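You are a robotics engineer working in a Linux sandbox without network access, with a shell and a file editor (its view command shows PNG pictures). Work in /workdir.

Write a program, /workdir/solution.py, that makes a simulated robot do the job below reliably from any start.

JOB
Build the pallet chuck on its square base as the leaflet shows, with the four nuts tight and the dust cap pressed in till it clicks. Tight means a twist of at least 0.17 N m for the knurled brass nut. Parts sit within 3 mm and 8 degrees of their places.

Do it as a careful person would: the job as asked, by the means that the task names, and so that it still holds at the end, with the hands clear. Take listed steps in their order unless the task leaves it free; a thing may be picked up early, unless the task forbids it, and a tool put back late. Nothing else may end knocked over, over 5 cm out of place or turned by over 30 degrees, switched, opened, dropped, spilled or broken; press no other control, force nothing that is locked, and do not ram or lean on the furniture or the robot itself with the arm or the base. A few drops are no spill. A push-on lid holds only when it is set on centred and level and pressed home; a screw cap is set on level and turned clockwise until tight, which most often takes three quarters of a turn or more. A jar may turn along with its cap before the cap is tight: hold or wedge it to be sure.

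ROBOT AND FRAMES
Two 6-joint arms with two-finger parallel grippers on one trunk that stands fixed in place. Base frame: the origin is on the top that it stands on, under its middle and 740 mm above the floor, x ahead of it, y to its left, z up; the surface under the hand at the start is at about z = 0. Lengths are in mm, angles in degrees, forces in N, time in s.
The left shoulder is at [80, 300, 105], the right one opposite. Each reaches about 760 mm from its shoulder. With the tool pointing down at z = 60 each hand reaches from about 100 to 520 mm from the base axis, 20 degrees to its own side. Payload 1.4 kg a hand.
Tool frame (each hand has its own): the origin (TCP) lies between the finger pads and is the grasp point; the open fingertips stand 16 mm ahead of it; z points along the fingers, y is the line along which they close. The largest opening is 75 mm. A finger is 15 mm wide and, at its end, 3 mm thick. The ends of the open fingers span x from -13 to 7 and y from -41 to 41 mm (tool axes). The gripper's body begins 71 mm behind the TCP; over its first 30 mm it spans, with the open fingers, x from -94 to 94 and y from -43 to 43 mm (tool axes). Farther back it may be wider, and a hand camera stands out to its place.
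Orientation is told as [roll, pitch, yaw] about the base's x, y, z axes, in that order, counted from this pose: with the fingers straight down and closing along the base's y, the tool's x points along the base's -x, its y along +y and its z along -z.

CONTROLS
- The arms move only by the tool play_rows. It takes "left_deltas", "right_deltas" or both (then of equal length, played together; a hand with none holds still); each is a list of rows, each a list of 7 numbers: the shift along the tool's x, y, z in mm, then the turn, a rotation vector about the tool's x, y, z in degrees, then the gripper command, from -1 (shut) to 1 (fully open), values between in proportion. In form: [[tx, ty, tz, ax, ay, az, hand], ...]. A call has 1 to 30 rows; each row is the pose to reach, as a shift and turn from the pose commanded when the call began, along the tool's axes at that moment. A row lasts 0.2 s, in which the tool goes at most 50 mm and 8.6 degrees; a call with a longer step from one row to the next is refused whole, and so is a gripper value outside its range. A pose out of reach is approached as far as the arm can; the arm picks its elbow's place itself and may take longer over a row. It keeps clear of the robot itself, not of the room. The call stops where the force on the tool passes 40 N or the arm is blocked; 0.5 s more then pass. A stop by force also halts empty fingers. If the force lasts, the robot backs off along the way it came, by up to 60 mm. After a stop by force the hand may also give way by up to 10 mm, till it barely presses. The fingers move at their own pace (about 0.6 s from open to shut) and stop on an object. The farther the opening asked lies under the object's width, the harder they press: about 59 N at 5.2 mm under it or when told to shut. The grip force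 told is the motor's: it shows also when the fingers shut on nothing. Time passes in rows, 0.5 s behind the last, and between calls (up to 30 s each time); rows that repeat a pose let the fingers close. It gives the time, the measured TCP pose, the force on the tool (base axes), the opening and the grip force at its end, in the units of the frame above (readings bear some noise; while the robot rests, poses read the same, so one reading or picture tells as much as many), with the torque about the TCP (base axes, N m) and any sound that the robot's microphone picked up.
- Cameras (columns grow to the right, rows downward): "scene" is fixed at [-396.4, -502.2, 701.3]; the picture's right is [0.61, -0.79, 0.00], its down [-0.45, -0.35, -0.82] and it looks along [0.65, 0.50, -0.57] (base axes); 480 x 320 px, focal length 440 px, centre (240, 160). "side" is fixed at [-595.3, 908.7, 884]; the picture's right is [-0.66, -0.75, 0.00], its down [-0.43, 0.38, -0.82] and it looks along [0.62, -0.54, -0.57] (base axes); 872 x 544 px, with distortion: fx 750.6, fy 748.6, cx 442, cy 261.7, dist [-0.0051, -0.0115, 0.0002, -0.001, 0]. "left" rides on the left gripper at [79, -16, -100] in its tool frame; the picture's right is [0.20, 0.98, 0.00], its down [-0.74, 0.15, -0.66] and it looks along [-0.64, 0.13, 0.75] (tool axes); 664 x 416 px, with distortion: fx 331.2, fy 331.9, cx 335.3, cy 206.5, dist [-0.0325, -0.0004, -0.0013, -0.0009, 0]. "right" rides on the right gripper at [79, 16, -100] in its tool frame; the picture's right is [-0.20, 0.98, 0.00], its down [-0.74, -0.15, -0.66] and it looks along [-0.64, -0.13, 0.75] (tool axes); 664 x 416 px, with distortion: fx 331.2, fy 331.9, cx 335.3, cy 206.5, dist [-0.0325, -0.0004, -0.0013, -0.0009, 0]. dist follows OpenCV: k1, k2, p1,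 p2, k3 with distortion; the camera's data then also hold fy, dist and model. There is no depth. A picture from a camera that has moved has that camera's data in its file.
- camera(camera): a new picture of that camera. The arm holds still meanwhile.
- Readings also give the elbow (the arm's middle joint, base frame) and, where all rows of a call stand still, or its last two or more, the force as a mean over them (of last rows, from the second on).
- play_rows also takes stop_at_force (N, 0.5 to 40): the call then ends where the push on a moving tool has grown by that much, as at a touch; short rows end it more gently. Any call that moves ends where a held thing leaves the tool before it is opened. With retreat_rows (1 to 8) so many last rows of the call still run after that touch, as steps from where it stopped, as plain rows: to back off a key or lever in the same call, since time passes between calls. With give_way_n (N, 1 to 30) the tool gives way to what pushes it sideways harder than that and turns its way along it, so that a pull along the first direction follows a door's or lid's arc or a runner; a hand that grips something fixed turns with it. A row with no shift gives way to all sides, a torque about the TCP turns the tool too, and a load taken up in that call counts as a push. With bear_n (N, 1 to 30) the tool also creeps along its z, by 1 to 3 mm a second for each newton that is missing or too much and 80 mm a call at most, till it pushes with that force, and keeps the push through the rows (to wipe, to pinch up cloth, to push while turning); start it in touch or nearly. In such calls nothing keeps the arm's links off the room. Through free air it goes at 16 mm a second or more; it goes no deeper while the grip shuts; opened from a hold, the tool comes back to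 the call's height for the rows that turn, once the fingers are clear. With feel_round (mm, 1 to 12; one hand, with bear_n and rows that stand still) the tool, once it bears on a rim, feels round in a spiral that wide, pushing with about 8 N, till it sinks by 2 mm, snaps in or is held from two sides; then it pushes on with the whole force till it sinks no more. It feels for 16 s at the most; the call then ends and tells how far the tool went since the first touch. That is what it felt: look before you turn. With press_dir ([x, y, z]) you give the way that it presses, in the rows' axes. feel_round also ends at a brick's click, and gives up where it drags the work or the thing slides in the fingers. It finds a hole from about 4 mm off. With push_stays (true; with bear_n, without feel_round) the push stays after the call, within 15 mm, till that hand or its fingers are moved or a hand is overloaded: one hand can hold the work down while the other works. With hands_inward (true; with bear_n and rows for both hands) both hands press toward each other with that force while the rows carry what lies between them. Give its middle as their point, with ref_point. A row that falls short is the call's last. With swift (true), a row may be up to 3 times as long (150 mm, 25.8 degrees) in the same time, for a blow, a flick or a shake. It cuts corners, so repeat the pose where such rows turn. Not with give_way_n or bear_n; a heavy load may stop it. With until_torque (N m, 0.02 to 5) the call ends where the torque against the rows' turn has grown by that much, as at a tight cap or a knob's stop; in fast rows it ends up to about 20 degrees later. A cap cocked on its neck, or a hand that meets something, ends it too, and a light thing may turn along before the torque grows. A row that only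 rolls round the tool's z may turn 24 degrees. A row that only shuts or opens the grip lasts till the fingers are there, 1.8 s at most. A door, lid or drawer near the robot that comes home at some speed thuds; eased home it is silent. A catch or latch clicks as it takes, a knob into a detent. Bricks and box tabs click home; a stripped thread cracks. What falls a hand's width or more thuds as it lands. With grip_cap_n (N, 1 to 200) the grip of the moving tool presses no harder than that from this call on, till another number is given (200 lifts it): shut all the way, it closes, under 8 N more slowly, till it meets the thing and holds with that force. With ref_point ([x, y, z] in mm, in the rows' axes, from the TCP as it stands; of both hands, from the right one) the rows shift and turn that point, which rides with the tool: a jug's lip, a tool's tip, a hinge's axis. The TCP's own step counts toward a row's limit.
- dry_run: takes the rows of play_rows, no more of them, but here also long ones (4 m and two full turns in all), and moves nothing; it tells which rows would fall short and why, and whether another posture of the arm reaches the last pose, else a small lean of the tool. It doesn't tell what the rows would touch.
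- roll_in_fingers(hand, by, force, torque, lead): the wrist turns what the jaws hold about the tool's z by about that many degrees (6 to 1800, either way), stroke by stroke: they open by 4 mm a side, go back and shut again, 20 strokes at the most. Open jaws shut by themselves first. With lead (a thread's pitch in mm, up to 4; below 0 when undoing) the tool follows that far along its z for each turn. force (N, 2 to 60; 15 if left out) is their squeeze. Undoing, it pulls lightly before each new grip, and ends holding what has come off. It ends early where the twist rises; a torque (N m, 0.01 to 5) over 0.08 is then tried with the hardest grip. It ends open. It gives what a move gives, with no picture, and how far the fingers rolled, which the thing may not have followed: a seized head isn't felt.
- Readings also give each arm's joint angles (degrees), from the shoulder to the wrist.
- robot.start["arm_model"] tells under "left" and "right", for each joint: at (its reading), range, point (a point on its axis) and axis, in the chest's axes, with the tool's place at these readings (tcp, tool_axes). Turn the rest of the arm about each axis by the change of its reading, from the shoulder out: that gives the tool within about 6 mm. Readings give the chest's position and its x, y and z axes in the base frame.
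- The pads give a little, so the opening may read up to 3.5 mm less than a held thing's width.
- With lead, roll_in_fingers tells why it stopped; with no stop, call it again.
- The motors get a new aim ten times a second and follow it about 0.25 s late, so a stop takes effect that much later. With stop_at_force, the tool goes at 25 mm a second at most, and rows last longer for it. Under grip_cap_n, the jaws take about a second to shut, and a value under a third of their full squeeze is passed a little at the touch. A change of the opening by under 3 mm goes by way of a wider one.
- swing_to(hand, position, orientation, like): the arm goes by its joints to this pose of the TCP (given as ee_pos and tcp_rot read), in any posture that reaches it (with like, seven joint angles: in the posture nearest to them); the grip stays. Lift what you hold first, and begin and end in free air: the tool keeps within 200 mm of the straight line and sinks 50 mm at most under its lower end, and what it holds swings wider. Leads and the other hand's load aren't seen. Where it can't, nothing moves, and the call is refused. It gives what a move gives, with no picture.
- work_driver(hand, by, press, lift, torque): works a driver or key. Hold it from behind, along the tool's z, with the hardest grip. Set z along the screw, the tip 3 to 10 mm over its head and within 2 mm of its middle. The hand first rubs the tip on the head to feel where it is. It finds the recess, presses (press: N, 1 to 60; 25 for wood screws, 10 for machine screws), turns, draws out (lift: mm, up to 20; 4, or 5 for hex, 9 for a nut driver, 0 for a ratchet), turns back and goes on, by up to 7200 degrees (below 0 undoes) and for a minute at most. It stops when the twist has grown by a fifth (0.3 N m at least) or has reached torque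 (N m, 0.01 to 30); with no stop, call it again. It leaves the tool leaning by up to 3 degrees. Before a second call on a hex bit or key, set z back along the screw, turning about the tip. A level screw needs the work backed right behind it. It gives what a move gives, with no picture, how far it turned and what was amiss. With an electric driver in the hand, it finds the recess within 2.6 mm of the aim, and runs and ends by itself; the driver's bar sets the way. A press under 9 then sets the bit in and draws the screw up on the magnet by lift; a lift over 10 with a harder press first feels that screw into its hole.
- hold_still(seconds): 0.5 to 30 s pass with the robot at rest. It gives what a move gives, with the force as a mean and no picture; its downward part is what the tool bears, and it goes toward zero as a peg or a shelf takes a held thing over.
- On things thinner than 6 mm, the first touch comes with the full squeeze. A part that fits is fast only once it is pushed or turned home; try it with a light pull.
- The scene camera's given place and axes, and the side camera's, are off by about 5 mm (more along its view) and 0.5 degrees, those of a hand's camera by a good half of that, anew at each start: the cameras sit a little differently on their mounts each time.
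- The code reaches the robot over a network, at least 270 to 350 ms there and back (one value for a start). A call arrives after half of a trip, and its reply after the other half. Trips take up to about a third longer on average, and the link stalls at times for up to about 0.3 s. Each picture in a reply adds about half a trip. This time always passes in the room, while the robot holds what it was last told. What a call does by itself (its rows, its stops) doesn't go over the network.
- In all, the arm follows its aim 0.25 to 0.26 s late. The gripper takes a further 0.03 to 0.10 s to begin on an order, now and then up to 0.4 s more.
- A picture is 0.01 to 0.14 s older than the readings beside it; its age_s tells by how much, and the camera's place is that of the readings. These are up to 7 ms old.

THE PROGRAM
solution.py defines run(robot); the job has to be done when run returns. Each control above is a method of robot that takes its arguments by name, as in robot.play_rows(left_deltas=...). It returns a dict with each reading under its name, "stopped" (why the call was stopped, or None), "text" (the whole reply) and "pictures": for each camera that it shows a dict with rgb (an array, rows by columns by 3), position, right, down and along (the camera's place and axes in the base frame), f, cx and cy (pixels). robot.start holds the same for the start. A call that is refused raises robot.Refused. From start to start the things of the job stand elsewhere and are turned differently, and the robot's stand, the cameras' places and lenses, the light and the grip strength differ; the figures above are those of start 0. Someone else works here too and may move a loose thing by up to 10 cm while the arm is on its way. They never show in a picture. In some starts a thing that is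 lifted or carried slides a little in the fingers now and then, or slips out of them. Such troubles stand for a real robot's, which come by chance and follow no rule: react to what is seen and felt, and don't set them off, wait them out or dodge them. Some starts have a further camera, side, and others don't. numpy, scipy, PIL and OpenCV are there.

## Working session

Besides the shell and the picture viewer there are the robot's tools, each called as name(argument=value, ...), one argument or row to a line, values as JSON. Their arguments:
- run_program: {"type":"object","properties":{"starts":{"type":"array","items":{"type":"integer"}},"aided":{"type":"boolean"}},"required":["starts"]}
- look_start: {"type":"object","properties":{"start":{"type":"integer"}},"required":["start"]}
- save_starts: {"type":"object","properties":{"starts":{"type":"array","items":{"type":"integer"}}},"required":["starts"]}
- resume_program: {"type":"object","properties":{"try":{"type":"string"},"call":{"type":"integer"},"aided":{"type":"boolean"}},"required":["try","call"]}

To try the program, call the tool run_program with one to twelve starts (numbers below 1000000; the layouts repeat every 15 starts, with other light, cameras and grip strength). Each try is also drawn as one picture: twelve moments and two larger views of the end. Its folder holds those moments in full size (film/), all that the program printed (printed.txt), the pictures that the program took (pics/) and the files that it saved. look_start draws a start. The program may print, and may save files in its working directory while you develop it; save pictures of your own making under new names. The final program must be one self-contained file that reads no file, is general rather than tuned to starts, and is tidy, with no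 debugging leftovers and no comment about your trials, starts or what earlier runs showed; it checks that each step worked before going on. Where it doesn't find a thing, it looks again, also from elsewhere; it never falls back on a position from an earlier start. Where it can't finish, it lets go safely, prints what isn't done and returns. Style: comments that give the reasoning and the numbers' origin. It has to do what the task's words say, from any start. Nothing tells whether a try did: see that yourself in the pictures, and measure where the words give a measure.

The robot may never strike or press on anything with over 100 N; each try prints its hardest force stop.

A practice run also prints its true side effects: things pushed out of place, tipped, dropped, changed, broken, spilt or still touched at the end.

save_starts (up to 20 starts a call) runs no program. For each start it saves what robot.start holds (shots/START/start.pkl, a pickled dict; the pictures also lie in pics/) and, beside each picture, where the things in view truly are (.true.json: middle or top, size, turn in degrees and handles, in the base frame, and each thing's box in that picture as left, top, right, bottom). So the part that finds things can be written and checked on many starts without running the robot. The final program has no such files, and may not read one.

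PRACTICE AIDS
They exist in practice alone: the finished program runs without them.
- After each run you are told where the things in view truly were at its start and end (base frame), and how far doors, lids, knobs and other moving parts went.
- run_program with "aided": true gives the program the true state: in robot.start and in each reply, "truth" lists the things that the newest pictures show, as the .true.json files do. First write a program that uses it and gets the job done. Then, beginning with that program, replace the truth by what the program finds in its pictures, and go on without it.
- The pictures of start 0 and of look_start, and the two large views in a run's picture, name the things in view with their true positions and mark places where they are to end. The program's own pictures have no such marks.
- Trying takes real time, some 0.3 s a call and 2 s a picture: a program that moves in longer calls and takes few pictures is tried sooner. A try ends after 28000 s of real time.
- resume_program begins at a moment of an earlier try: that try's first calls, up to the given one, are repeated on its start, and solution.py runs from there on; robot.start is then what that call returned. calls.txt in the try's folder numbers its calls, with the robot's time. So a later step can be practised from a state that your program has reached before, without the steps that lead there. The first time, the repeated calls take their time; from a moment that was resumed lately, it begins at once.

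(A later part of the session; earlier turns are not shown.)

```bash
cd /workdir && cat src/d_arm.py
```

```text
# ---------------------------------------------------------------------------------- arms

class Linkage:
    """Closed-form kinematics of one arm, with the sizes from the robot's arm model.

    A posture q is (swing, shoulder, elbow, wrist pitch, wrist lean, roll). It is zero with
    the upper arm upright, the forearm ahead and the fingers down; the joints turn about
    z, y, y, y, x and z. Points in the arm's plane are complex: height + i * reach.
    """
    AXES = np.eye(3)[[2, 1, 1, 1, 0, 2]]
    ZERO = np.array([0., 0., 90., 90., 90., 0.])  # the joints' readings in that posture

    def __init__(self, model, chest):
        real = [i for i, axis in enumerate(model['axis']) if any(axis)]
        at, limits, points, axes = (np.array(model[key], float)[real]
                                    for key in ('at', 'range', 'point', 'axis'))
        moved, joints, signs = shift(*chest), [], []
        for point, axis, angle, own in zip(points, axes, self.ZERO - at, self.AXES):
            joints.append(apply(moved, point))
            signs.append(np.sign(moved[:3, :3] @ axis @ own))
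            moved = moved @ about(point, turn(*unit(axis) * angle))
        self.limits = np.sort((limits - self.ZERO[:, None]) * np.array(signs)[:, None]).T
        self.limits[0, 2] = -62  # the elbow is straight, and so of no use, at -76
        self.foot = joints[0] * [1, 1, 0]
        wrist = np.r_[joints[5][:2], joints[4][2]]  # where the last two axes cross
        self.hand = shift(*apply(moved, model['tcp']) - wrist) @ DOWN
        plane = [complex(p[2], p[0] - self.foot[0]) for p in (*joints[1:4], wrist)]
        self.links = np.diff(plane, prepend=0)

    def joints(self, q):
        """The shoulder, the elbow, the wrist's pitch joint and the wrist's centre."""
        plane = np.cumsum(self.links * np.exp(1j * np.radians(np.cumsum([0, *q[1:4]]))))
        swing = math.radians(q[0])
        return self.foot + np.array([plane.imag * math.cos(swing),
                                     plane.imag * math.sin(swing), plane.real]).T

    def forward(self, q):
        pose = turn(z=q[0]) @ turn(y=q[1] + q[2] + q[3]) @ turn(x=q[4]) @ turn(z=q[5])
        pose[:3, 3] = self.joints(q)[3]
        return pose @ self.hand

    def inverse(self, pose):
        """The elbow-up posture, whatever the joints' limits; None if it is too far."""
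        wrist = pose @ inv(self.hand)
        x, y, z = wrist[:3, 3] - self.foot
        swing = bearing((x, y))
        rest = turn(z=-swing) @ wrist
        pitch = math.atan2(rest[0, 2], rest[2, 2])
        mount, upper, fore, last = self.links
        span = complex(z, math.hypot(x, y)) - mount - last * cmath.exp(1j * pitch)
        cosine = (abs(span) ** 2 + abs(upper) ** 2 - abs(fore) ** 2) / (2 * abs(span * upper))
        if abs(cosine) >= 1:
            return None
        shoulder = cmath.phase(span / upper) - math.acos(cosine)
        forearm = cmath.phase((span - upper * cmath.exp(1j * shoulder)) / fore)
        return np.array([swing, *np.degrees([
            shoulder, forearm - shoulder, pitch - forearm,
            -math.asin(max(-1, min(1, rest[1, 2]))), math.atan2(rest[1, 0], rest[1, 1])])])

    def margin(self, q):
        """How far a posture is from the nearest joint limit."""
        return -90. if q is None else min((q - self.limits[0]).min(), (self.limits[1] - q).min())


class Flaws:
    """How an arm truly lies, given its motors' posture. Its numbers are fitted to pictures."""
    # Usual value and spread of: the six joints' zeros, the sag of the four joints that bear
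    # weight, the swing's backlash, the foot's shift and tilt, the fingertips' shift, and
    # the camera's turn about them.
    USUAL, SPREAD = np.array(
        [(0, .5), (0, .8), (0, 1), (0, 3), (0, 2), (0, 3), (.3, .3), (.25, .4), (.6, .5), (.75, .4),
         (.1, .05), (0, 1.5), (0, 1.5), (1, 1.5), (0, .25), (-.65, .35),
         (0, .6), (0, .6), (-.7, 1), (0, .3), (0, .3), (0, .3)]).T

    def __init__(self, linkage, home, numbers):
        self.linkage, self.home, self.numbers = linkage, home, numbers
        self.zeros, self.sags, self.backlash, foot, tilt, tips, camera = np.split(
            numbers, [6, 10, 11, 14, 16, 19])
        self.foot, self.tips, self.camera = turn(*tilt), shift(*tips), turn(*camera)
        # The reading of the TCP's place is right in the home posture.
        off = linkage.forward(home) - self.tool(home)
        self.foot = shift(*off[:3, 3] + foot) @ self.foot

    def changed(self, change):
        return Flaws(self.linkage, self.home, self.numbers + change)

    def bends(self, q):
        """By how much each joint is off: sag goes with the level lever of what it bears."""
        upper, fore, hand, lean, roll = np.radians([*np.cumsum(q[1:4]), *q[4:]])
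        wrist = -math.sin(hand) - .1 * math.cos(roll)
        elbow = math.cos(fore - .24) + .3 * wrist
        levers = (.9 * math.sin(upper) + .55 * elbow, elbow, wrist,
                  .2 * math.sin(roll) - math.sin(lean))
        return self.zeros + [0, *self.sags * levers, 0]

    def tool(self, q, slack=0.):
        """slack, from -1 to 1, is where the swing's motor stands in its backlash."""
        q = q + self.bends(q)
        q[:1] -= slack * self.backlash
        return self.foot @ self.linkage.forward(q) @ self.tips

    def posture(self, tool):
        """The motors' posture for a true pose of the tool, or None if it is out of reach."""
        true = self.linkage.inverse(inv(self.foot) @ tool @ inv(self.tips))
        if true is None:
            return None
        q = true - self.bends(true - self.bends(true))
        return q if self.linkage.margin(q) > 1 else None


class Arm:
    """One arm with its camera. Callers deal in true poses of the tool, or in postures."""

    def __init__(self, robot, name, sounds):
        self.robot, self.name, self.reply, self.sounds = robot, name, robot.start, sounds
        self.side = 1 if name == 'left' else -1
        self.linkage = Linkage(robot.start['arm_model'][name], robot.start['chest position'])
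        self.q = self.aim = self.linkage.inverse(self.read())  # as read, and as commanded
        self.flaws = Flaws(self.linkage, self.q, Flaws.USUAL)
        self.slack, self.hang = 0., np.zeros(6)
        self.in_step = True  # whether aim is just what the robot holds as its command
        self.asked, self.force = 75., 200  # the opening and the squeeze that the fingers are told
        self.held = None  # the Thing in the fingers, with its pose in the tool frame
        self.caution = 0.  # by how much elbow_room has proved too generous
        self.find_camera(robot.start['pictures'][name])

    def read(self):
        pose = shift(*self.reply[self.name + '_ee_pos'])
        pose[:3, :3] = Rotation.from_euler('xyz', self.reply[self.name + '_tcp_rot'],
                                           degrees=True).as_matrix()
        return pose @ DOWN

    @property
    def tool(self):
        return self.flaws.tool(self.q, self.slack)

    @property
    def opening(self):
        return self.reply[self.name + '_gripper_width']

    @property
    def push(self):
        return self.reply[self.name + '_wrist_force'][2]

    @property
    def twist(self):
        """The torque against a clockwise turn, in N m."""
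        return self.reply[self.name + '_moment'][2]

    def find_camera(self, picture):
        """The camera sits up to 7 mm off its given place; the open fingers show where."""
        given = shift(*picture['position'])
        given[:3, :3] = Rotation.from_matrix(
            np.transpose([picture[axis] for axis in ('right', 'down', 'along')])).as_matrix()
        view = View(picture, inv(self.read()) @ given)
        rows = np.array([(*a + (b - a) * t, *unit(b - a), 1)
                         for line in fingers(FINGER, self.opening) for a, b in zip(line, line[1:])
                         for t in np.linspace(0, 1, int(3 + norm(b - a) / 3.5))[1:-1]])
        shifts = np.vstack([square(10, .75).reshape(-1, 3) + z * UP for z in range(-14, 15, 2)])
        shifts = shifts @ view.pose[:3, :3].T
        scores = view.agreement(rows, np.eye(4), shifts, cv2.GaussianBlur(view.grain, (0, 0), 1.5))
        seen, _ = view.align(rows, shift(*shifts[scores.argmax()]), (8, 8, 8, .5, .5, .5),
                             (6, 4, 3, 2, 2))
        self.mount = view.pose = shift(*-seen[:3, 3]) @ view.pose
        view.block_hand(0)
        self.window = view  # in the tool frame: what shows past the shut fingers

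    def camera(self, q, slack, flaws):
        return flaws.tool(q, slack) @ flaws.camera @ self.mount

    def look(self):
        picture = self.robot.camera(camera=self.name)['pictures'][self.name]
        view = View(picture, self.mount, self.window.wood)
        view.block_hand(self.opening)
        view.shot = Shot(self, self.q, self.slack)
        view.pose = view.shot.pose()
        return view

    def note(self, reply):
        """Takes in the readings of a reply."""
        self.reply, before = reply, self.q
        self.sounds += re.findall(r'\b(click|snap|pop)', reply['text'])
        q = self.linkage.inverse(self.read())
        self.q = self.aim if q is None else q
        self.slack = np.clip(self.slack + (self.q[0] - before[0]) / .1, -1, 1)

    def steps(self, postures, pace=45, sweep=8):
        """Postures from the first to the last, near enough to each other to be rows."""
        steps = []
        for a, b in zip(postures, postures[1:]):
            poses = [self.linkage.forward(q) for q in np.linspace(a, b, 6)]
            sixes = 5 * np.array([between(*pair) for pair in zip(poses, poses[1:])])
            count = max(norm(sixes[:, :3], axis=1).max() / pace,
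                        norm(sixes[:, 3:], axis=1).max() / sweep)
            steps += list(np.linspace(a, b, 2 + int(count))[1:])
        return steps

    def play(self, postures, pace=45, swift=False):
        """Goes through postures; pace is the way per row."""
        steps = self.steps([self.aim, *postures], pace, 25 if swift else 8)
        for begin in range(0, len(steps), 30):
            start, some = self.linkage.forward(self.aim), steps[begin:begin + 30]
            rows = [[*map(float, between(start, self.linkage.forward(q))),
                     float(self.asked / 37.5 - 1)] for q in some]
            try:
                reply = self.robot.play_rows(**{self.name + '_deltas': rows},
                                             grip_cap_n=self.force, swift=swift)
            except self.robot.Refused as refusal:
                raise Trouble(f'a move was refused: {refusal}') from None
            self.aim = some[-1]
            self.note(reply)
            if reply['stopped'] or 'out of reach' in reply['text']:
                self.aim, self.in_step = self.q, False
                if 'meet the robot' in reply['text']:
                    self.caution = min(self.caution + 3, 9)
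                raise Trouble(f'the {self.name} arm stopped: {reply["stopped"] or "out of reach"}')

    def fall_in_step(self):
        """Rows count from the last command, which a stop changes; swing_to sets it anew."""
        pose = self.linkage.forward(self.aim)
        angles = Rotation.from_matrix((pose @ DOWN)[:3, :3]).as_euler('xyz', degrees=True)
        try:
            self.note(self.robot.swing_to(
                hand=self.name, position=pose[:3, 3].tolist(), orientation=angles.tolist(),
                like=list(self.reply[self.name + '_joint angles'])))
            self.in_step = True
        except self.robot.Refused:
            pass  # the command is only a little off, and the next journey tries again

    def reach(self, tool):
        q = self.flaws.posture(tool)
        if q is None:
            raise Trouble(f'{tool[:3, 3].round()} is out of the {self.name} arm\'s reach')
        return q

    def elbow_room(self, q, opening):
        """How much nearer the hand may come to the robot, to about 5 mm. The distances
        that the robot keeps are read off its dry runs: from the gripper's body, its camera
        and its fingers to the upper arm's axis and to a slab inside each arm's foot."""
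        shoulder, elbow = self.linkage.joints(q)[:2]
        points = apply(self.linkage.forward(q), [(-40, 0, -84), (82, -18 * self.side, -145),
                                                 (-2, opening / 2, 3), (-2, -opening / 2, 3)])
        along, upper = unit(elbow - shoulder), points - shoulder
        upper -= np.outer(np.maximum(upper @ along, 0), along)
        feet = np.maximum(abs(abs(points) - abs(self.linkage.foot)) - [10, 80, 53], 0)
        gaps = norm([upper, feet], axis=2) - [[118, 68, 56, 56], [102, 32, 39, 39]]
        return gaps.min() - self.caution

    def eased(self, tool):
        """The posture for a pose in free air. If it takes that, the fingers are tilted
        outward to reach it, and the hand is moved outward to keep off the arm."""
        out = unit((tool[:3, 3] - self.linkage.foot) * [1, 1, 0])
        for way in range(0, 150, 5):
            tilted = (self.flaws.posture(shift(*out * way) @ about(
                tool[:3, 3], turn(*np.cross(out, UP) * tilt)) @ tool) for tilt in range(0, 50, 3))
            q = next((q for q in tilted if q is not None), None)
            if q is None or self.elbow_room(q, max(self.opening, self.asked)) > 10:
                return q
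        return None

    def perch(self, swing, radius, roll, z=170):
        """The posture with the fingers down at a place given from the arm's own foot."""
        return self.eased(shift(*self.linkage.foot) @ turn(z=swing) @ shift(radius, 0, z)
                          @ turn(z=roll) @ DOWN)

    def hang_free(self, share=1.):
        """Notes by how much the arm, with its load, hangs off its command in free air."""
        self.hang = self.hang + share * (self.aim - self.q - self.hang)

    def line(self, tool, pace=20):
        """Goes straight to a pose. What the arm now lies off its command is made up for, but
        only 4 mm more than in free air: more is no friction but a touch, and would press. An
        empty hand is allowed 10 sideways, which the friction takes at full reach."""
        start = self.tool
        six = between(start, tool)
        lag = self.linkage.forward(self.aim) - self.linkage.forward(self.q + self.hang)
        lag = norm(lag[:3, 3] * (1 if self.held else [.4, .4, 1]))
        trim = self.hang + (self.aim - self.q - self.hang) * 4 / max(4, lag)
        trim[:1] += self.slack * self.flaws.backlash
        shares = np.linspace(0, 1, 2 + int(max(norm(six[:3]) / 12, norm(six[3:]) / 7)))[1:-1]
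        way = [self.flaws.posture(start @ step(six * share)) for share in shares]
        self.play([q + trim for q in way + [self.reach(tool)] * 2 if q is not None], pace)

    def settle(self, tool, tolerance, free=False):
        """The joints stick and slip by a millimetre, so corrects till the readings agree.
        Returns the miss that is left. free: the pose lies in free air."""
        for tries in range(8):
            miss = norm((tool - self.tool)[:3, 3] * [1, 1, .4])
            there = miss < tolerance * (1 + tries / 8)
            if free and (there or tries < 3):
                self.hang_free(.5)  # each reading has the friction in it, one way or the other
            if there or tries == 7:
                return miss
            self.line(tool)

    def rub(self, tool, stretch):
        """Circles round a pose on one stretch of a spiral, 1 mm wider with each turn. Sideways
        the arm is as soft as 0.2 N/mm, so a part that finds its hole meanwhile stays in it."""
        radii = np.sqrt(4 + .75 * (28 * stretch + np.arange(28)))  # 2.4 mm from row to row
        way = [self.flaws.posture(shift(*apply(turn(z=360 * radius), (radius, 0, 0))) @ tool)
               for radius in radii] + [self.reach(tool)] * 2
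        self.play([q + self.hang for q in way if q is not None])

    def grip(self, opening, force=200):
        self.asked, self.force = min(opening, 75.), force
        self.play([self.aim])

    def lift(self, rise):
        """Slowly up; but in one go after a stop, as rows that end too near the robot are void."""
        q = self.eased(shift(z=rise) @ self.tool)
        if q is not None and self.in_step:
            self.line(self.flaws.tool(q), 9)
        elif q is not None:
            self.play([q])

    def let_go(self):
        """Takes the strain off first, or the arm would spring aside as the fingers open."""
        self.hang = np.zeros(6)
        if self.asked == 0:
            self.play([self.q], 8)
            self.held = None
            self.grip(self.opening + 5)
        self.lift(25)


class Shot:
    """Where an arm stood for a picture."""

    def __init__(self, arm, q, slack):
        self.arm, self.q, self.slack = arm, q, slack
        self.fix = np.eye(4)  # what is known to be amiss in this one picture
        back = inv(self.pose())
        # How the camera moves, in its own frame, with a hundredth of each of the flaws.
        self.nudges = np.array([back @ arm.camera(q, slack, arm.flaws.changed(change))
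                                for change in .01 * np.eye(len(Flaws.USUAL))])

    def pose(self):
        return self.fix @ self.arm.camera(self.q, self.slack, self.arm.flaws)
```

```bash
cd /workdir && cat src/e_bench.py
```

```text
# --------------------------------------------------------------------------------- bench

# Swing, radius and roll of the left arm's views; with the right arm's mirrored ones they
# cover all that the arms can reach.
SURVEY = [(40, 150, 0), (40, 250, 60), (20, 350, 60), (20, 350, 0), (0, 350, 100),
          (-20, 350, 100), (-70, 300, 0), (-20, 300, -100), (-10, 350, -100)]
ASIDES = (0, 0), (-14, 60), (10, 30)  # added to swing and radius, to see it all from elsewhere
PARKED = 55, 210, 0
# The robot's own fixed parts: the camera pole with its foot, and the arms' feet.
FIXTURES = Shape(Prism(1, 0, 75, 48), Prism(1, 0, 600, 30), Prism(1, 120, 600, 60, 0, -45, -45),
                 *(Prism(1, 0, 140, 42, 0, 60, y) for y in (300, -300)))


class Thing:
    """A part at one place, with the fits that saw it there."""

    def __init__(self, kind, pose):
        self.kind, self.pose, self.sightings = kind, pose, []
        self.rests = pose[2, 3]  # its true height; the pose takes on the cameras' errors

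    @property
    def solid(self):
        return self.kind.shape, self.pose

    @property
    def fallen(self):
        return tilt_of(self.pose) > 45

    def gap(self, pose):
        return norm(self.pose[:2, 3] - pose[:2, 3])

    def note(self, view, fit):
        self.sightings.append((view.shot, inv(view.pose) @ fit.pose, fit.weight))


@lru_cache
def hand_points(arm, opening):
    """Points on the gripper's surface, its camera and its wrist, in the tool frame."""
    outline = np.array([(8.6, 23, -55), (8.3, 6.4, -14), (7.5, 3, 16), (7.5, 0, 16), (-5.4, 0, 16),
                        (-49.6, 1.4, -38), (-49.6, 14, -38), (-5.4, 3, 16)])
    finger = np.vstack([np.linspace(a, b, 2 + int(norm(b - a) / 5))
                        for a, b in zip(outline, outline[1:])])
    palm = [(x, y, z) for x in range(-94, 7, 14) for y in range(-49, 50, 14)
            for z in (-66, -85, -105) if z == -66 or x == -94 or abs(y) == 49]
    camera = [arm.mount[:3, 3] + (x, y, z) for x, z in ((-15, -5), (12, 14), (32, -8))
              for y in (-22, 0, 22)]
    wrist = [(x, y, z) for x in (-80, -8) for y in (-36, 36) for z in (-170, -250)]
    return np.vstack([*fingers(finger, opening), palm, camera, wrist])


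class Bench:
    """The two arms and what they know of the things on the top."""
    CELL, CORNER = 6, np.array([-150, -840, 0])  # of the grid that holds the clutter
    SPAN = 600  # the parts lie within 500 of the base, the next workplace's from 650 on
    SHOWS = .42  # the score from which a part counts as seen in its seat

    def __init__(self, robot):
        self.sounds = []  # of catches that took or let go
        self.arms = Arm(robot, 'left', self.sounds), Arm(robot, 'right', self.sounds)
        self.active, self.goal = self.arms[0], self.arms[0].q  # the arm at work, and where
        self.base = None
        self.trail = []  # where a part may have got out of sight
        self.finds = []  # where such parts were found, or seemed to be
        self.loose = []  # parts that stand on the top
        self.fitted = []  # parts on the base, with their poses in its frame
        self.landmarks = []  # all things as they once stood, for the arms' calibration
        self.clutter = None  # each grid cell's distance from things that are not parts
        self.bare = None  # where the bare top was seen

    def built(self, without=None):
        return Stack([(BASE.shape, np.eye(4))]
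                     + [thing.solid for thing in self.fitted if thing is not without])

    def solids(self, without=None):
        solids = [thing.solid for thing in self.loose if thing is not without]
        return solids + ([(self.built(without), self.base.pose)] if self.base else [])

    def look_up(self, grid, points):
        cells = np.moveaxis(points - self.CORNER, -1, 0) / self.CELL
        return map_coordinates(grid, cells[:grid.ndim], order=1, mode='nearest')

    def bareness(self, points):
        """How far the bare top reaches round each point."""
        return self.look_up(self.CELL * distance_transform_edt(self.bare), points)

    def clearance(self, points, without=None):
        """How far each point is from all that stands on the top."""
        gaps = Stack([(FIXTURES, np.eye(4)), *self.solids(without)]).distance(points)
        if self.clutter is None:
            return gaps
        return np.minimum(gaps, self.look_up(self.clutter, points))

    def travel(self, arm, goal):
        """Up, across and down to a posture, no higher than it takes to pass over all."""
        if goal is None:
            raise Trouble(f'the {arm.name} arm does not reach that far')
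        if arm is not self.active:
            self.park(self.active)
        self.active, self.goal = arm, goal
        self.cross(arm, goal)

    def park(self, arm):
        self.cross(arm, arm.perch(PARKED[0] * arm.side, *PARKED[1:]))

    def cross(self, arm, goal):
        body = hand_points(arm, max(arm.opening, arm.asked))
        if arm.held:
            body = np.vstack([body, apply(arm.held.pose, arm.held.kind.shape.rims[::2, :3])])
        ends, ways = (arm.flaws.tool(arm.aim), arm.flaws.tool(goal)), []
        drawn_in = [arm.perch(q[0], 280, .8 * q[5]) for q in (arm.aim, goal)]
        heights = range(int(min(*(end[2, 3] for end in ends), 220)), 230, 12)
        for detour, z in product(range(4), heights):
            up, down = ([arm.eased(shift(z=rise) @ end) for rise in
                         np.arange(z - end[2, 3], 1, -35)[::-1]] for end in ends)
            up, down = ([end] + [q for q in leg if q is not None]
                        for end, leg in ((arm.aim, up), (goal, down)))
            # The leaflet and the camera pole are too tall to pass over. To get round them, the
            # arm swings drawn in, or rolls the hand on only one half of the way.
            late, early = (np.r_[(up[-1] + down[-1])[:5] / 2, leg[-1][5]] for leg in (up, down))
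            via = [q for q in ([], drawn_in, [late], [early])[detour] if q is not None]
            points = np.array([apply(arm.flaws.tool(q), body) for q in
                               [up[-1], *arm.steps([up[-1], *via, down[-1]], 15)]])
            # Loose parts are up to 34 high, and may have been moved unseen.
            gaps = np.minimum(self.clearance(points), points[..., 2] - 24).min(1)
            if gaps.min() >= min(gaps[0], 2):  # from a tight place, any way out will do
                ways.append((min(gaps.min(), 16) - z / 100 - len(via), up, via, down))
            if gaps.min() >= 16:
                break
        if not ways:
            raise Trouble(f'the {arm.name} arm has no clear way')
        _, up, via, down = max(ways, key=first)
        if not arm.in_step:
            arm.play(up)
            arm.fall_in_step()
            up = up[-1:]
        # The arm follows a row late, so corners and the end are held for one.
        arm.play(up[1:] + up[1:][-1:] + via + down[-1:] + down[::-1] + [goal])
        if norm((arm.tool - ends[1])[:3, 3]) > 25:  # sag and friction make 10 at the most
            raise Trouble(f'something holds the {arm.name} arm back')
        arm.hang_free()

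    # ---- finding things

    def calibrate(self, rounds=1, doubt=1.):
        """Fits the arms' flaws and the landmarks' places to all sightings at once."""
        size = len(Flaws.USUAL)
        for _ in range(rounds):
            normal = np.diag(np.tile(Flaws.SPREAD, 2) ** -2)
            slope = normal @ np.concatenate([a.flaws.numbers - Flaws.USUAL for a in self.arms])
            system, moves = np.c_[normal, slope], []
            for thing in self.landmarks:
                own = sum(self.equations(thing, *seen, doubt) for seen in thing.sightings)
                move = np.linalg.solve(own[:3, :3] + 1e-6 * np.eye(3), own[:3, 3:])
                system += own[3:, 3:] - own[3:, :3] @ move  # with the thing's place eliminated
                moves.append(move)
            change = -np.linalg.solve(system[:, :-1], system[:, -1])
            for arm, own in zip(self.arms, (change[:size], change[size:])):
                arm.flaws = arm.flaws.changed(own)
            for thing, move in zip(self.landmarks, moves):
                x, y, yaw = -move @ np.r_[change, 1]
                thing.pose = thing.pose @ shift(x, y) @ turn(z=yaw)

    def equations(self, thing, shot, seen, weight, doubt):
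        """A sighting's normal equations in the thing's x, y and yaw and both arms' flaws."""
        size, pose = len(Flaws.USUAL), shot.pose() @ seen
        yaw = yaw_of(pose) - yaw_of(thing.pose)
        same = turn(z=yaw - (wrap(yaw, thing.kind.period) if thing.kind.period else 0))
        nudges = inv(seen) @ shot.nudges @ seen / .01
        table = np.zeros((6, 2 * size + 4))
        table[:2, :2], table[5, 2] = -same[:2, :2].T, -1
        column = 3 + size * self.arms.index(shot.arm)
        table[:, column:column + size] = np.c_[
            nudges[:, :3, 3], np.degrees(nudges[:, [2, 0, 1], [1, 2, 0]])].T
        table[:, -1] = miss = between(thing.pose @ same, pose)
        # Shiny, rounded edges are found less exactly than the base's and the cover's.
        doubt *= 1 if thing.kind in (BASE, COVER) else 2.5
        noise = doubt * np.array([.45, .45, .45, .12, .12, .12 if thing.kind.period else 99])
        weight = np.linalg.inv(np.linalg.inv(weight + 1e-4 * np.eye(6)) + np.diag(noise ** 2))
        return table[:, :-1].T @ weight @ table / (1 + miss @ weight @ miss / 9)

    def viewpoint(self, arm, target, roll):
        """The nearest clear posture with this roll that has the target's surroundings in view."""
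        probes = square(60, 30).reshape(-1, 3) + target
        way, options = target - arm.linkage.foot, []
        for radius in range(160, 401 if self.clutter is None else 501, 40):
            for swing in bearing(way) + np.arange(-36, 37, 9):
                q = arm.perch(swing, radius, roll, 160)
                if q is not None and abs(swing) < 95:
                    points = apply(inv(arm.flaws.tool(q)), probes)
                    shown = sample(arm.window.open, arm.window.project(points[None])).mean()
                    options.append((shown - norm(points[12] - arm.mount[:3, 3]) / 600, q))
        body = hand_points(arm, 0)
        for _, q in sorted(options, key=lambda option: -option[0]):
            if self.clearance(apply(arm.flaws.tool(q), body)).min() > 30:
                return q
        return None

    def tour(self, arm, postures):
        """A picture from each of the postures that the arm can get to."""
        for q in postures:
            arm.asked = 0 if arm.held else 2  # shut fingers hide the least
            try:
                self.travel(arm, q)
            except Trouble as trouble:
                if arm.held:
                    raise
                print(f'Leaving out a view: {trouble}.')
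                say('SKIP', trouble, q)  # dev
            else:
                yield arm.look()

    def circle(self, arm, target, rolls):
        return self.tour(arm, (self.viewpoint(arm, target, roll * arm.side) for roll in rolls))

    def sweep(self, aside, farther):
        """Pictures of the whole top."""
        return [view for arm in self.arms for view in self.tour(arm, [
            arm.perch((swing + aside) * arm.side, radius + farther, roll * arm.side)
            for swing, radius, roll in SURVEY])]

    def spot_base(self, view):
        """Looks for the base with a camera that may be off by 30 mm and 7 degrees."""
        eye = view.pose[:3, 3]
        where = (self.base.pose[:3, 3], 90) if self.base else (eye * [1, 1, 0], 450)
        for spot, _ in view.spots(BASE, *where)[:3]:
            ray = spot + 32 * UP - eye
            poses = [shift(*spot + ray * z / ray[2]) @ turn(z=yaw)
                     for z in (-30, -15, 0, 15, 30) for yaw in range(0, 180, 15)]
            fit = view.search(BASE.shape, poses, square(9, 1.5), (20, 20, 20, 5, 5, 8),
                              tries=4, reaches=(8, 8, 6, 4, 3, 2))
            fit = max((view.fit(BASE.shape, fit.pose @ turn(z=yaw), (20, 20, 20, 5, 5, 8),
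                                reaches=(6, 4, 3, 2, 2)) for yaw in (0, 90)),
                      key=lambda fit: fit.score)  # only the pockets tell these two apart
            if fit.score > .6 and fit.shown > .45:
                if not self.base:
                    self.base = Thing(BASE, upright(fit.pose, 0))
                    self.landmarks.append(self.base)
                self.base.note(view, fit)
                self.calibrate(2, doubt=20)
                self.calibrate(2)
                return

    def survey(self):
        """Finds the base, calibrates the arms on it, and then maps all else."""
        views = []
        for aside in ASIDES:
            for view in leaf_through(self.sweep(*aside)):
                self.spot_base(view)
                views.append(view)
            if self.base:
                break
        else:
            raise Hopeless('the base is nowhere to be seen')
        for arm in self.arms[::-1]:
            middle = self.base.pose[:3, 3] + 30 * UP
            for view in leaf_through(self.circle(arm, middle, (-90, -30, 30, 90))):
                self.spot_base(view)
                views.append(view)
        for _ in range(2):  # the parts found first sharpen the calibration for the second go
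            self.loose, self.landmarks = [], [self.base]
            self.gather(views, KINDS[1:])
            self.calibrate(3)
        self.chart(views)
        for aside in ASIDES[1:]:
            missing = [kind for kind in KINDS[1:] if self.missing(kind)]
            if missing:
                say('AGAIN', [kind.name for kind in missing])  # dev
                views += self.sweep(*aside)
                self.gather(views, missing)
                self.chart(views)
        say('SURVEY', [sum(s[0].arm is a for s in self.base.sightings) for a in self.arms], 'missing', [(k.name, self.missing(k)) for k in KINDS[1:] if self.missing(k)], [(t.kind.name[:3], *t.pose[:2, 3].round().astype(int), len(t.sightings)) for t in [self.base] + self.loose])  # dev

    def missing(self, kind):
        return kind.count - sum(thing.kind is kind for thing in self.loose + self.fitted)

    def forget(self, thing):
        self.loose.remove(thing)
        self.trail = [thing.pose[:3, 3]]

    def gather(self, views, kinds):
        """Adds the parts of these kinds that show best in the views."""
        candidates, finds = [], {kind.name: [] for kind in kinds}
        for view in leaf_through(views):
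            for kind in kinds:
                finds[kind.name] += [(merit, fit, view) for merit, fit in view.detect(kind)
                                     if self.base.gap(fit.pose) < self.SPAN]
        for kind in kinds:
            found = sorted(finds[kind.name], key=first, reverse=True)
            while found:
                thing, best = Thing(kind, upright(found[0][1].pose, kind.rests)), {}
                for merit, fit, view in found:
                    if thing.gap(fit.pose) < 9 and view not in best:
                        best[view] = merit
                        thing.note(view, fit)
                found = [entry for entry in found if thing.gap(entry[1].pose) >= 9]
                merit = sum(merit ** 2 for merit in list(best.values())[:3])
                if merit > .3:
                    candidates.append((merit, thing))
        for merit, thing in self.cross_check(candidates, views):
            if self.missing(thing.kind) and not any(
                    self.overlap(thing, other) for other in [self.base] + self.loose):
                self.loose.append(thing)
                self.landmarks.append(thing)

    @staticmethod
    def cross_check(candidates, views):
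        """Sifts and ranks (merit, thing): what only looks like a part, as a tray's corner
        does, fails to do so in most of the views near it."""
        scores = {thing: [] for _, thing in candidates}
        for view in leaf_through(views):
            for thing, own in scores.items():
                far = norm(view.pose[:3, 3] - thing.pose[:3, 3])
                if far < 560 and view.edges(*thing.solid)[1] > .6:
                    fit = view.tinted(thing.kind).search(thing.kind.shape, [thing.pose],
                                                         square(4, 1), (2, 2, 1, .4, .4, 5))
                    own.append((far, fit.score))
        checked = [(np.median([score for _, score in sorted(scores[thing])[:5]] or .4),
                    merit, thing) for merit, thing in candidates]
        return sorted([(merit * score ** 2, thing) for score, merit, thing in checked
                       if score > .3], key=first, reverse=True)

    @staticmethod
    def overlap(one, other):
        small, large = sorted((one, other), key=lambda thing: thing.kind.shape.radius)
        middle = apply(inv(large.pose), small.pose[:3, 3]) * [1, 1, 0] + 4 * UP
        # The base's brass air fittings stand out by 13 mm and look like nuts.
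        return large.kind.shape.distance(middle) < .6 * small.kind.shape.radius + (
            8 if large.kind is BASE else 2)

    def masked(self, kind, views):
        """The views without the known things that could be taken for a small lost part."""
        views, base = list(views), self.base.pose
        known = ([thing.solid for thing in self.loose if small(thing.kind)]
                 + [(kind.shape, base @ thing.pose) for thing in self.fitted if thing.kind is kind]
                 + [(shape, base) for shape in FITTINGS if kind is not KEY])
        for view, (shape, pose) in product(views, known if small(kind) else []):
            view.block(apply(pose, shape.rims[:, :3]))
        return views

    def suspects(self, kind, views, middle, half, levels):
        """The places round a point whose colours suit a lost part, best first."""
        _, inner, outer, colour = kind.bands[0]
        beyond = max(kind.shape.radius, kind.shape.height / 2) + 8
        bands = (0, inner, outer, colour), (0, beyond, beyond + 8, '-' + colour)
        points = np.array([square(half, 3) + (*middle[:2], z) for z in levels])
        likeness, seen = np.zeros(points.shape[:3]), 1
        for view in leaf_through(views):
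            likeness += np.array([view.likeness(bands, level, 3) for level in points])
            seen += np.array([sample(view.open, view.project(level)) for level in points])
        for level, own in zip(points, likeness):
            borne = (level[..., 2] < 25) | (self.clearance(level) < beyond)
            own *= borne & self.vacant(kind, level)
        likeness /= seen * np.where(self.bareness(points[0]) < 7, 3, 1)  # clutter has all colours
        return best_of(points, likeness, .06, beyond)

    def vacant(self, kind, points):
        """Whether a part seen with its middle at a point is not just a known look-alike."""
        known = Stack(self.solids() + [(shape, self.base.pose) for shape in FITTINGS])
        return (known.distance(points) > 2) | (kind.count == 1)

    def doubt(self, kind, pose):
        """What speaks against a find: a tray's corner fits a key block nearly as well as a
        real one, and chance fits abound among the edges of other things."""
        middle, rims = apply(pose, [kind.shape.middle]), apply(pose, kind.shape.rims[:, :3])
        lowest = kind.shape.lowest(pose)
        if lowest < -5 or not self.vacant(kind, middle):
            return 1
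        doubt = .07 * sum(norm(middle - place) < 10 for place in self.finds)  # tried in vain
        doubt += .2 * (tilt_of(pose) > 115)  # overturned, a part shows little more than a circle
        if lowest < 5 and (not small(kind) or abs(wrap(tilt_of(pose), 90)) < 12):
            return doubt + .35 * (self.bareness(middle)[0] < 4)
        # It must lie on something, or else at least lean on something.
        if Stack(self.solids()).distance(middle * [1, 1, 0] + lowest * UP)[0] < 3 and small(kind):
            return doubt + .08
        return doubt + (.2 if self.clearance(rims).min() < 4 else .3)

    def register(self, view):
        """Sets a view right by the base, if that shows in it: views differ by up to 3 mm."""
        self.base.pose = upright(self.base.pose, 0)
        fit = view.search(self.built(), [self.base.pose], square(6, .5), (3, 3, 3, .4, .4, 2))
        if fit.score > .45 and fit.shown > .3:
            view.shot.fix = self.base.pose @ inv(fit.pose)
            view.pose = view.shot.pose()
        say('  register', fit.score, fit.shown, between(self.base.pose, fit.pose))  # dev
        return view

    def hunt(self, kind, near, seats, least):
        """The pose of a lost part within a hand's span of a point, or None if nothing there
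        has the least merit. It may lie on other things, or sit in one of its seats."""
        arm = min(self.arms, key=lambda arm: norm(near - arm.linkage.foot))
        views, at_work = self.circle(arm, near, (-70, 0, 70)), self.base.gap(shift(*near)) < 150
        views = self.masked(kind, map(self.register, views) if at_work else views)
        if not views:
            return None
        panel, others = Panel(view.tinted(kind) for view in views), self.solids()

        def weigh(score, pose):
            score *= ramp(panel.colouring(kind, pose, others), .1, .3)  # steel mirrors much
            seated = score > self.SHOWS and any(self.sits(kind, pose, seat) for seat in seats)
            say('  spot', score, score - (0 if seated else self.doubt(kind, pose)), apply(pose, kind.shape.middle), tilt_of(pose), seated)  # dev
            return score - (0 if seated else self.doubt(kind, pose)), pose

        places = [self.base.pose @ seat for seat in seats if at_work]
        found = [weigh(*panel.fit(Stack([(kind.shape, np.eye(4))]), place, [1] * 6, others))
                 for place in places]
        spots = list(islice(self.suspects(kind, views, near, 150, range(6, 95, 8)), 8))
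        spots += [apply(place, kind.shape.middle) for place in places]
        if kind in (BARREL, PISTON, CAP):  # their colours abound on the base and the leaflet
            spots += islice(panel.outlines(kind, near, 150), 4)
        for spot in spots:
            if all(merit < .7 for merit, _ in found):
                found.append(weigh(*panel.locate(kind, spot, others)))
        for _, pose in sorted(found, key=first, reverse=True)[:3]:
            if small(kind) and all(merit < .55 for merit, _ in found):
                spot = apply(pose, kind.shape.middle) + 4 * UP
                score, pose = panel.locate(kind, spot, others, leaning=True)
                found.append(weigh(score - .05, pose))  # so many more poses fit better by chance
        for view in views: trace('hunt', view, [(kind.shape, max(found, key=first, default=(0, shift(*near)))[1])])  # dev
        return max([(least, None), *found], key=first)[1]

    def sits(self, kind, pose, seat):
        """Whether a part is down in its seat, which then centres it."""
        off, (low, high) = inv(self.base.pose @ seat) @ pose, leeway(kind)
        return (norm(off[:2, 3]) < 4.5 and low < off[2, 3] < high
                and tilt_of(off) < 8 and abs(wrap(yaw_of(off), kind.period or 1)) < 8)

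    def chart(self, views):
        """Maps the clutter (trays, leaflets, the neighbour's things): all the space that no
        view saw through to the wood."""
        cells = self.CORNER + self.CELL * np.moveaxis(np.indices((170, 280, 1))[..., 0], 0, -1)
        heights = self.CELL * np.arange(50)
        taken = np.ones((*cells.shape[:2], len(heights)), bool)
        seen = np.zeros(cells.shape[:2], bool)
        for view in leaf_through(views):
            # The opening drops the small brown spots in the leaflet's drawings.
            wood = cv2.morphologyEx(cv2.medianBlur(view.colours['wood'], 5), cv2.MORPH_OPEN,
                                    np.ones((9, 9))) * view.open
            seen |= sample(view.open, view.project(cells)) > .9
            for level, z in enumerate(heights[:16]):
                taken[..., level] &= sample(wood, view.project(cells + (z + 2) * UP)) < .6
        self.bare = ~taken[..., 0]
        ground = taken[..., 0] & seen
        for arm in self.arms:  # their feet stand on plates as thin as card
            ground &= (abs(cells - arm.linkage.foot)[..., :2] > [48, 112]).any(2)
        for thing in [self.base] + self.loose:
            near = thing.kind.shape.distance(apply(inv(thing.pose), cells) * [1, 1, 0] + 4 * UP)
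            ground &= near > 14
            self.bare |= (near < 8) & (thing.kind is not SEAL)  # the seal's stand stays
        ground = cv2.morphologyEx(np.uint8(ground), cv2.MORPH_OPEN, np.ones((3, 3)))
        tops = self.CELL * np.logical_and.accumulate(taken, 2).sum(2) * ground
        tops = cv2.morphologyEx(np.float32(tops), cv2.MORPH_CLOSE, np.ones((5, 5)))
        # Things are lowest on the robot's side: the leaflet faces it and leans back by 28.
        rows = np.arange(len(tops))[:, None]
        depth = rows - np.maximum.accumulate(rows * self.bare)
        depth = np.where(depth < rows, depth, distance_transform_edt(tops))  # off the top
        depth[np.flatnonzero(self.bare.sum(1) > 20)[-1]:] = len(tops)  # the wall behind it
        self.clutter = self.distances(np.minimum(tops, 25 + 1.9 * self.CELL * depth), heights)

    def distances(self, tops, heights):
        """Each cell's distance from a relief. Tall things are mapped well enough for the
        depth inside them to count too; low ones seem up to 40 higher than they are."""
        grid = np.full((*tops.shape, len(heights)), 1e6, np.float32)
        for z in heights[heights < tops.max()]:
            level = np.float32(self.CELL * distance_transform_edt(tops <= z))[..., None]
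            np.minimum(grid, level ** 2 + np.float32(heights - z) ** 2, grid)
        grid = np.sqrt(grid)
        for level, z in enumerate(heights):
            inward = self.CELL * distance_transform_edt(tops > max(z, 70))
            grid[..., level] -= np.maximum(np.minimum(inward, tops - z) - self.CELL, 0)
        return grid
```

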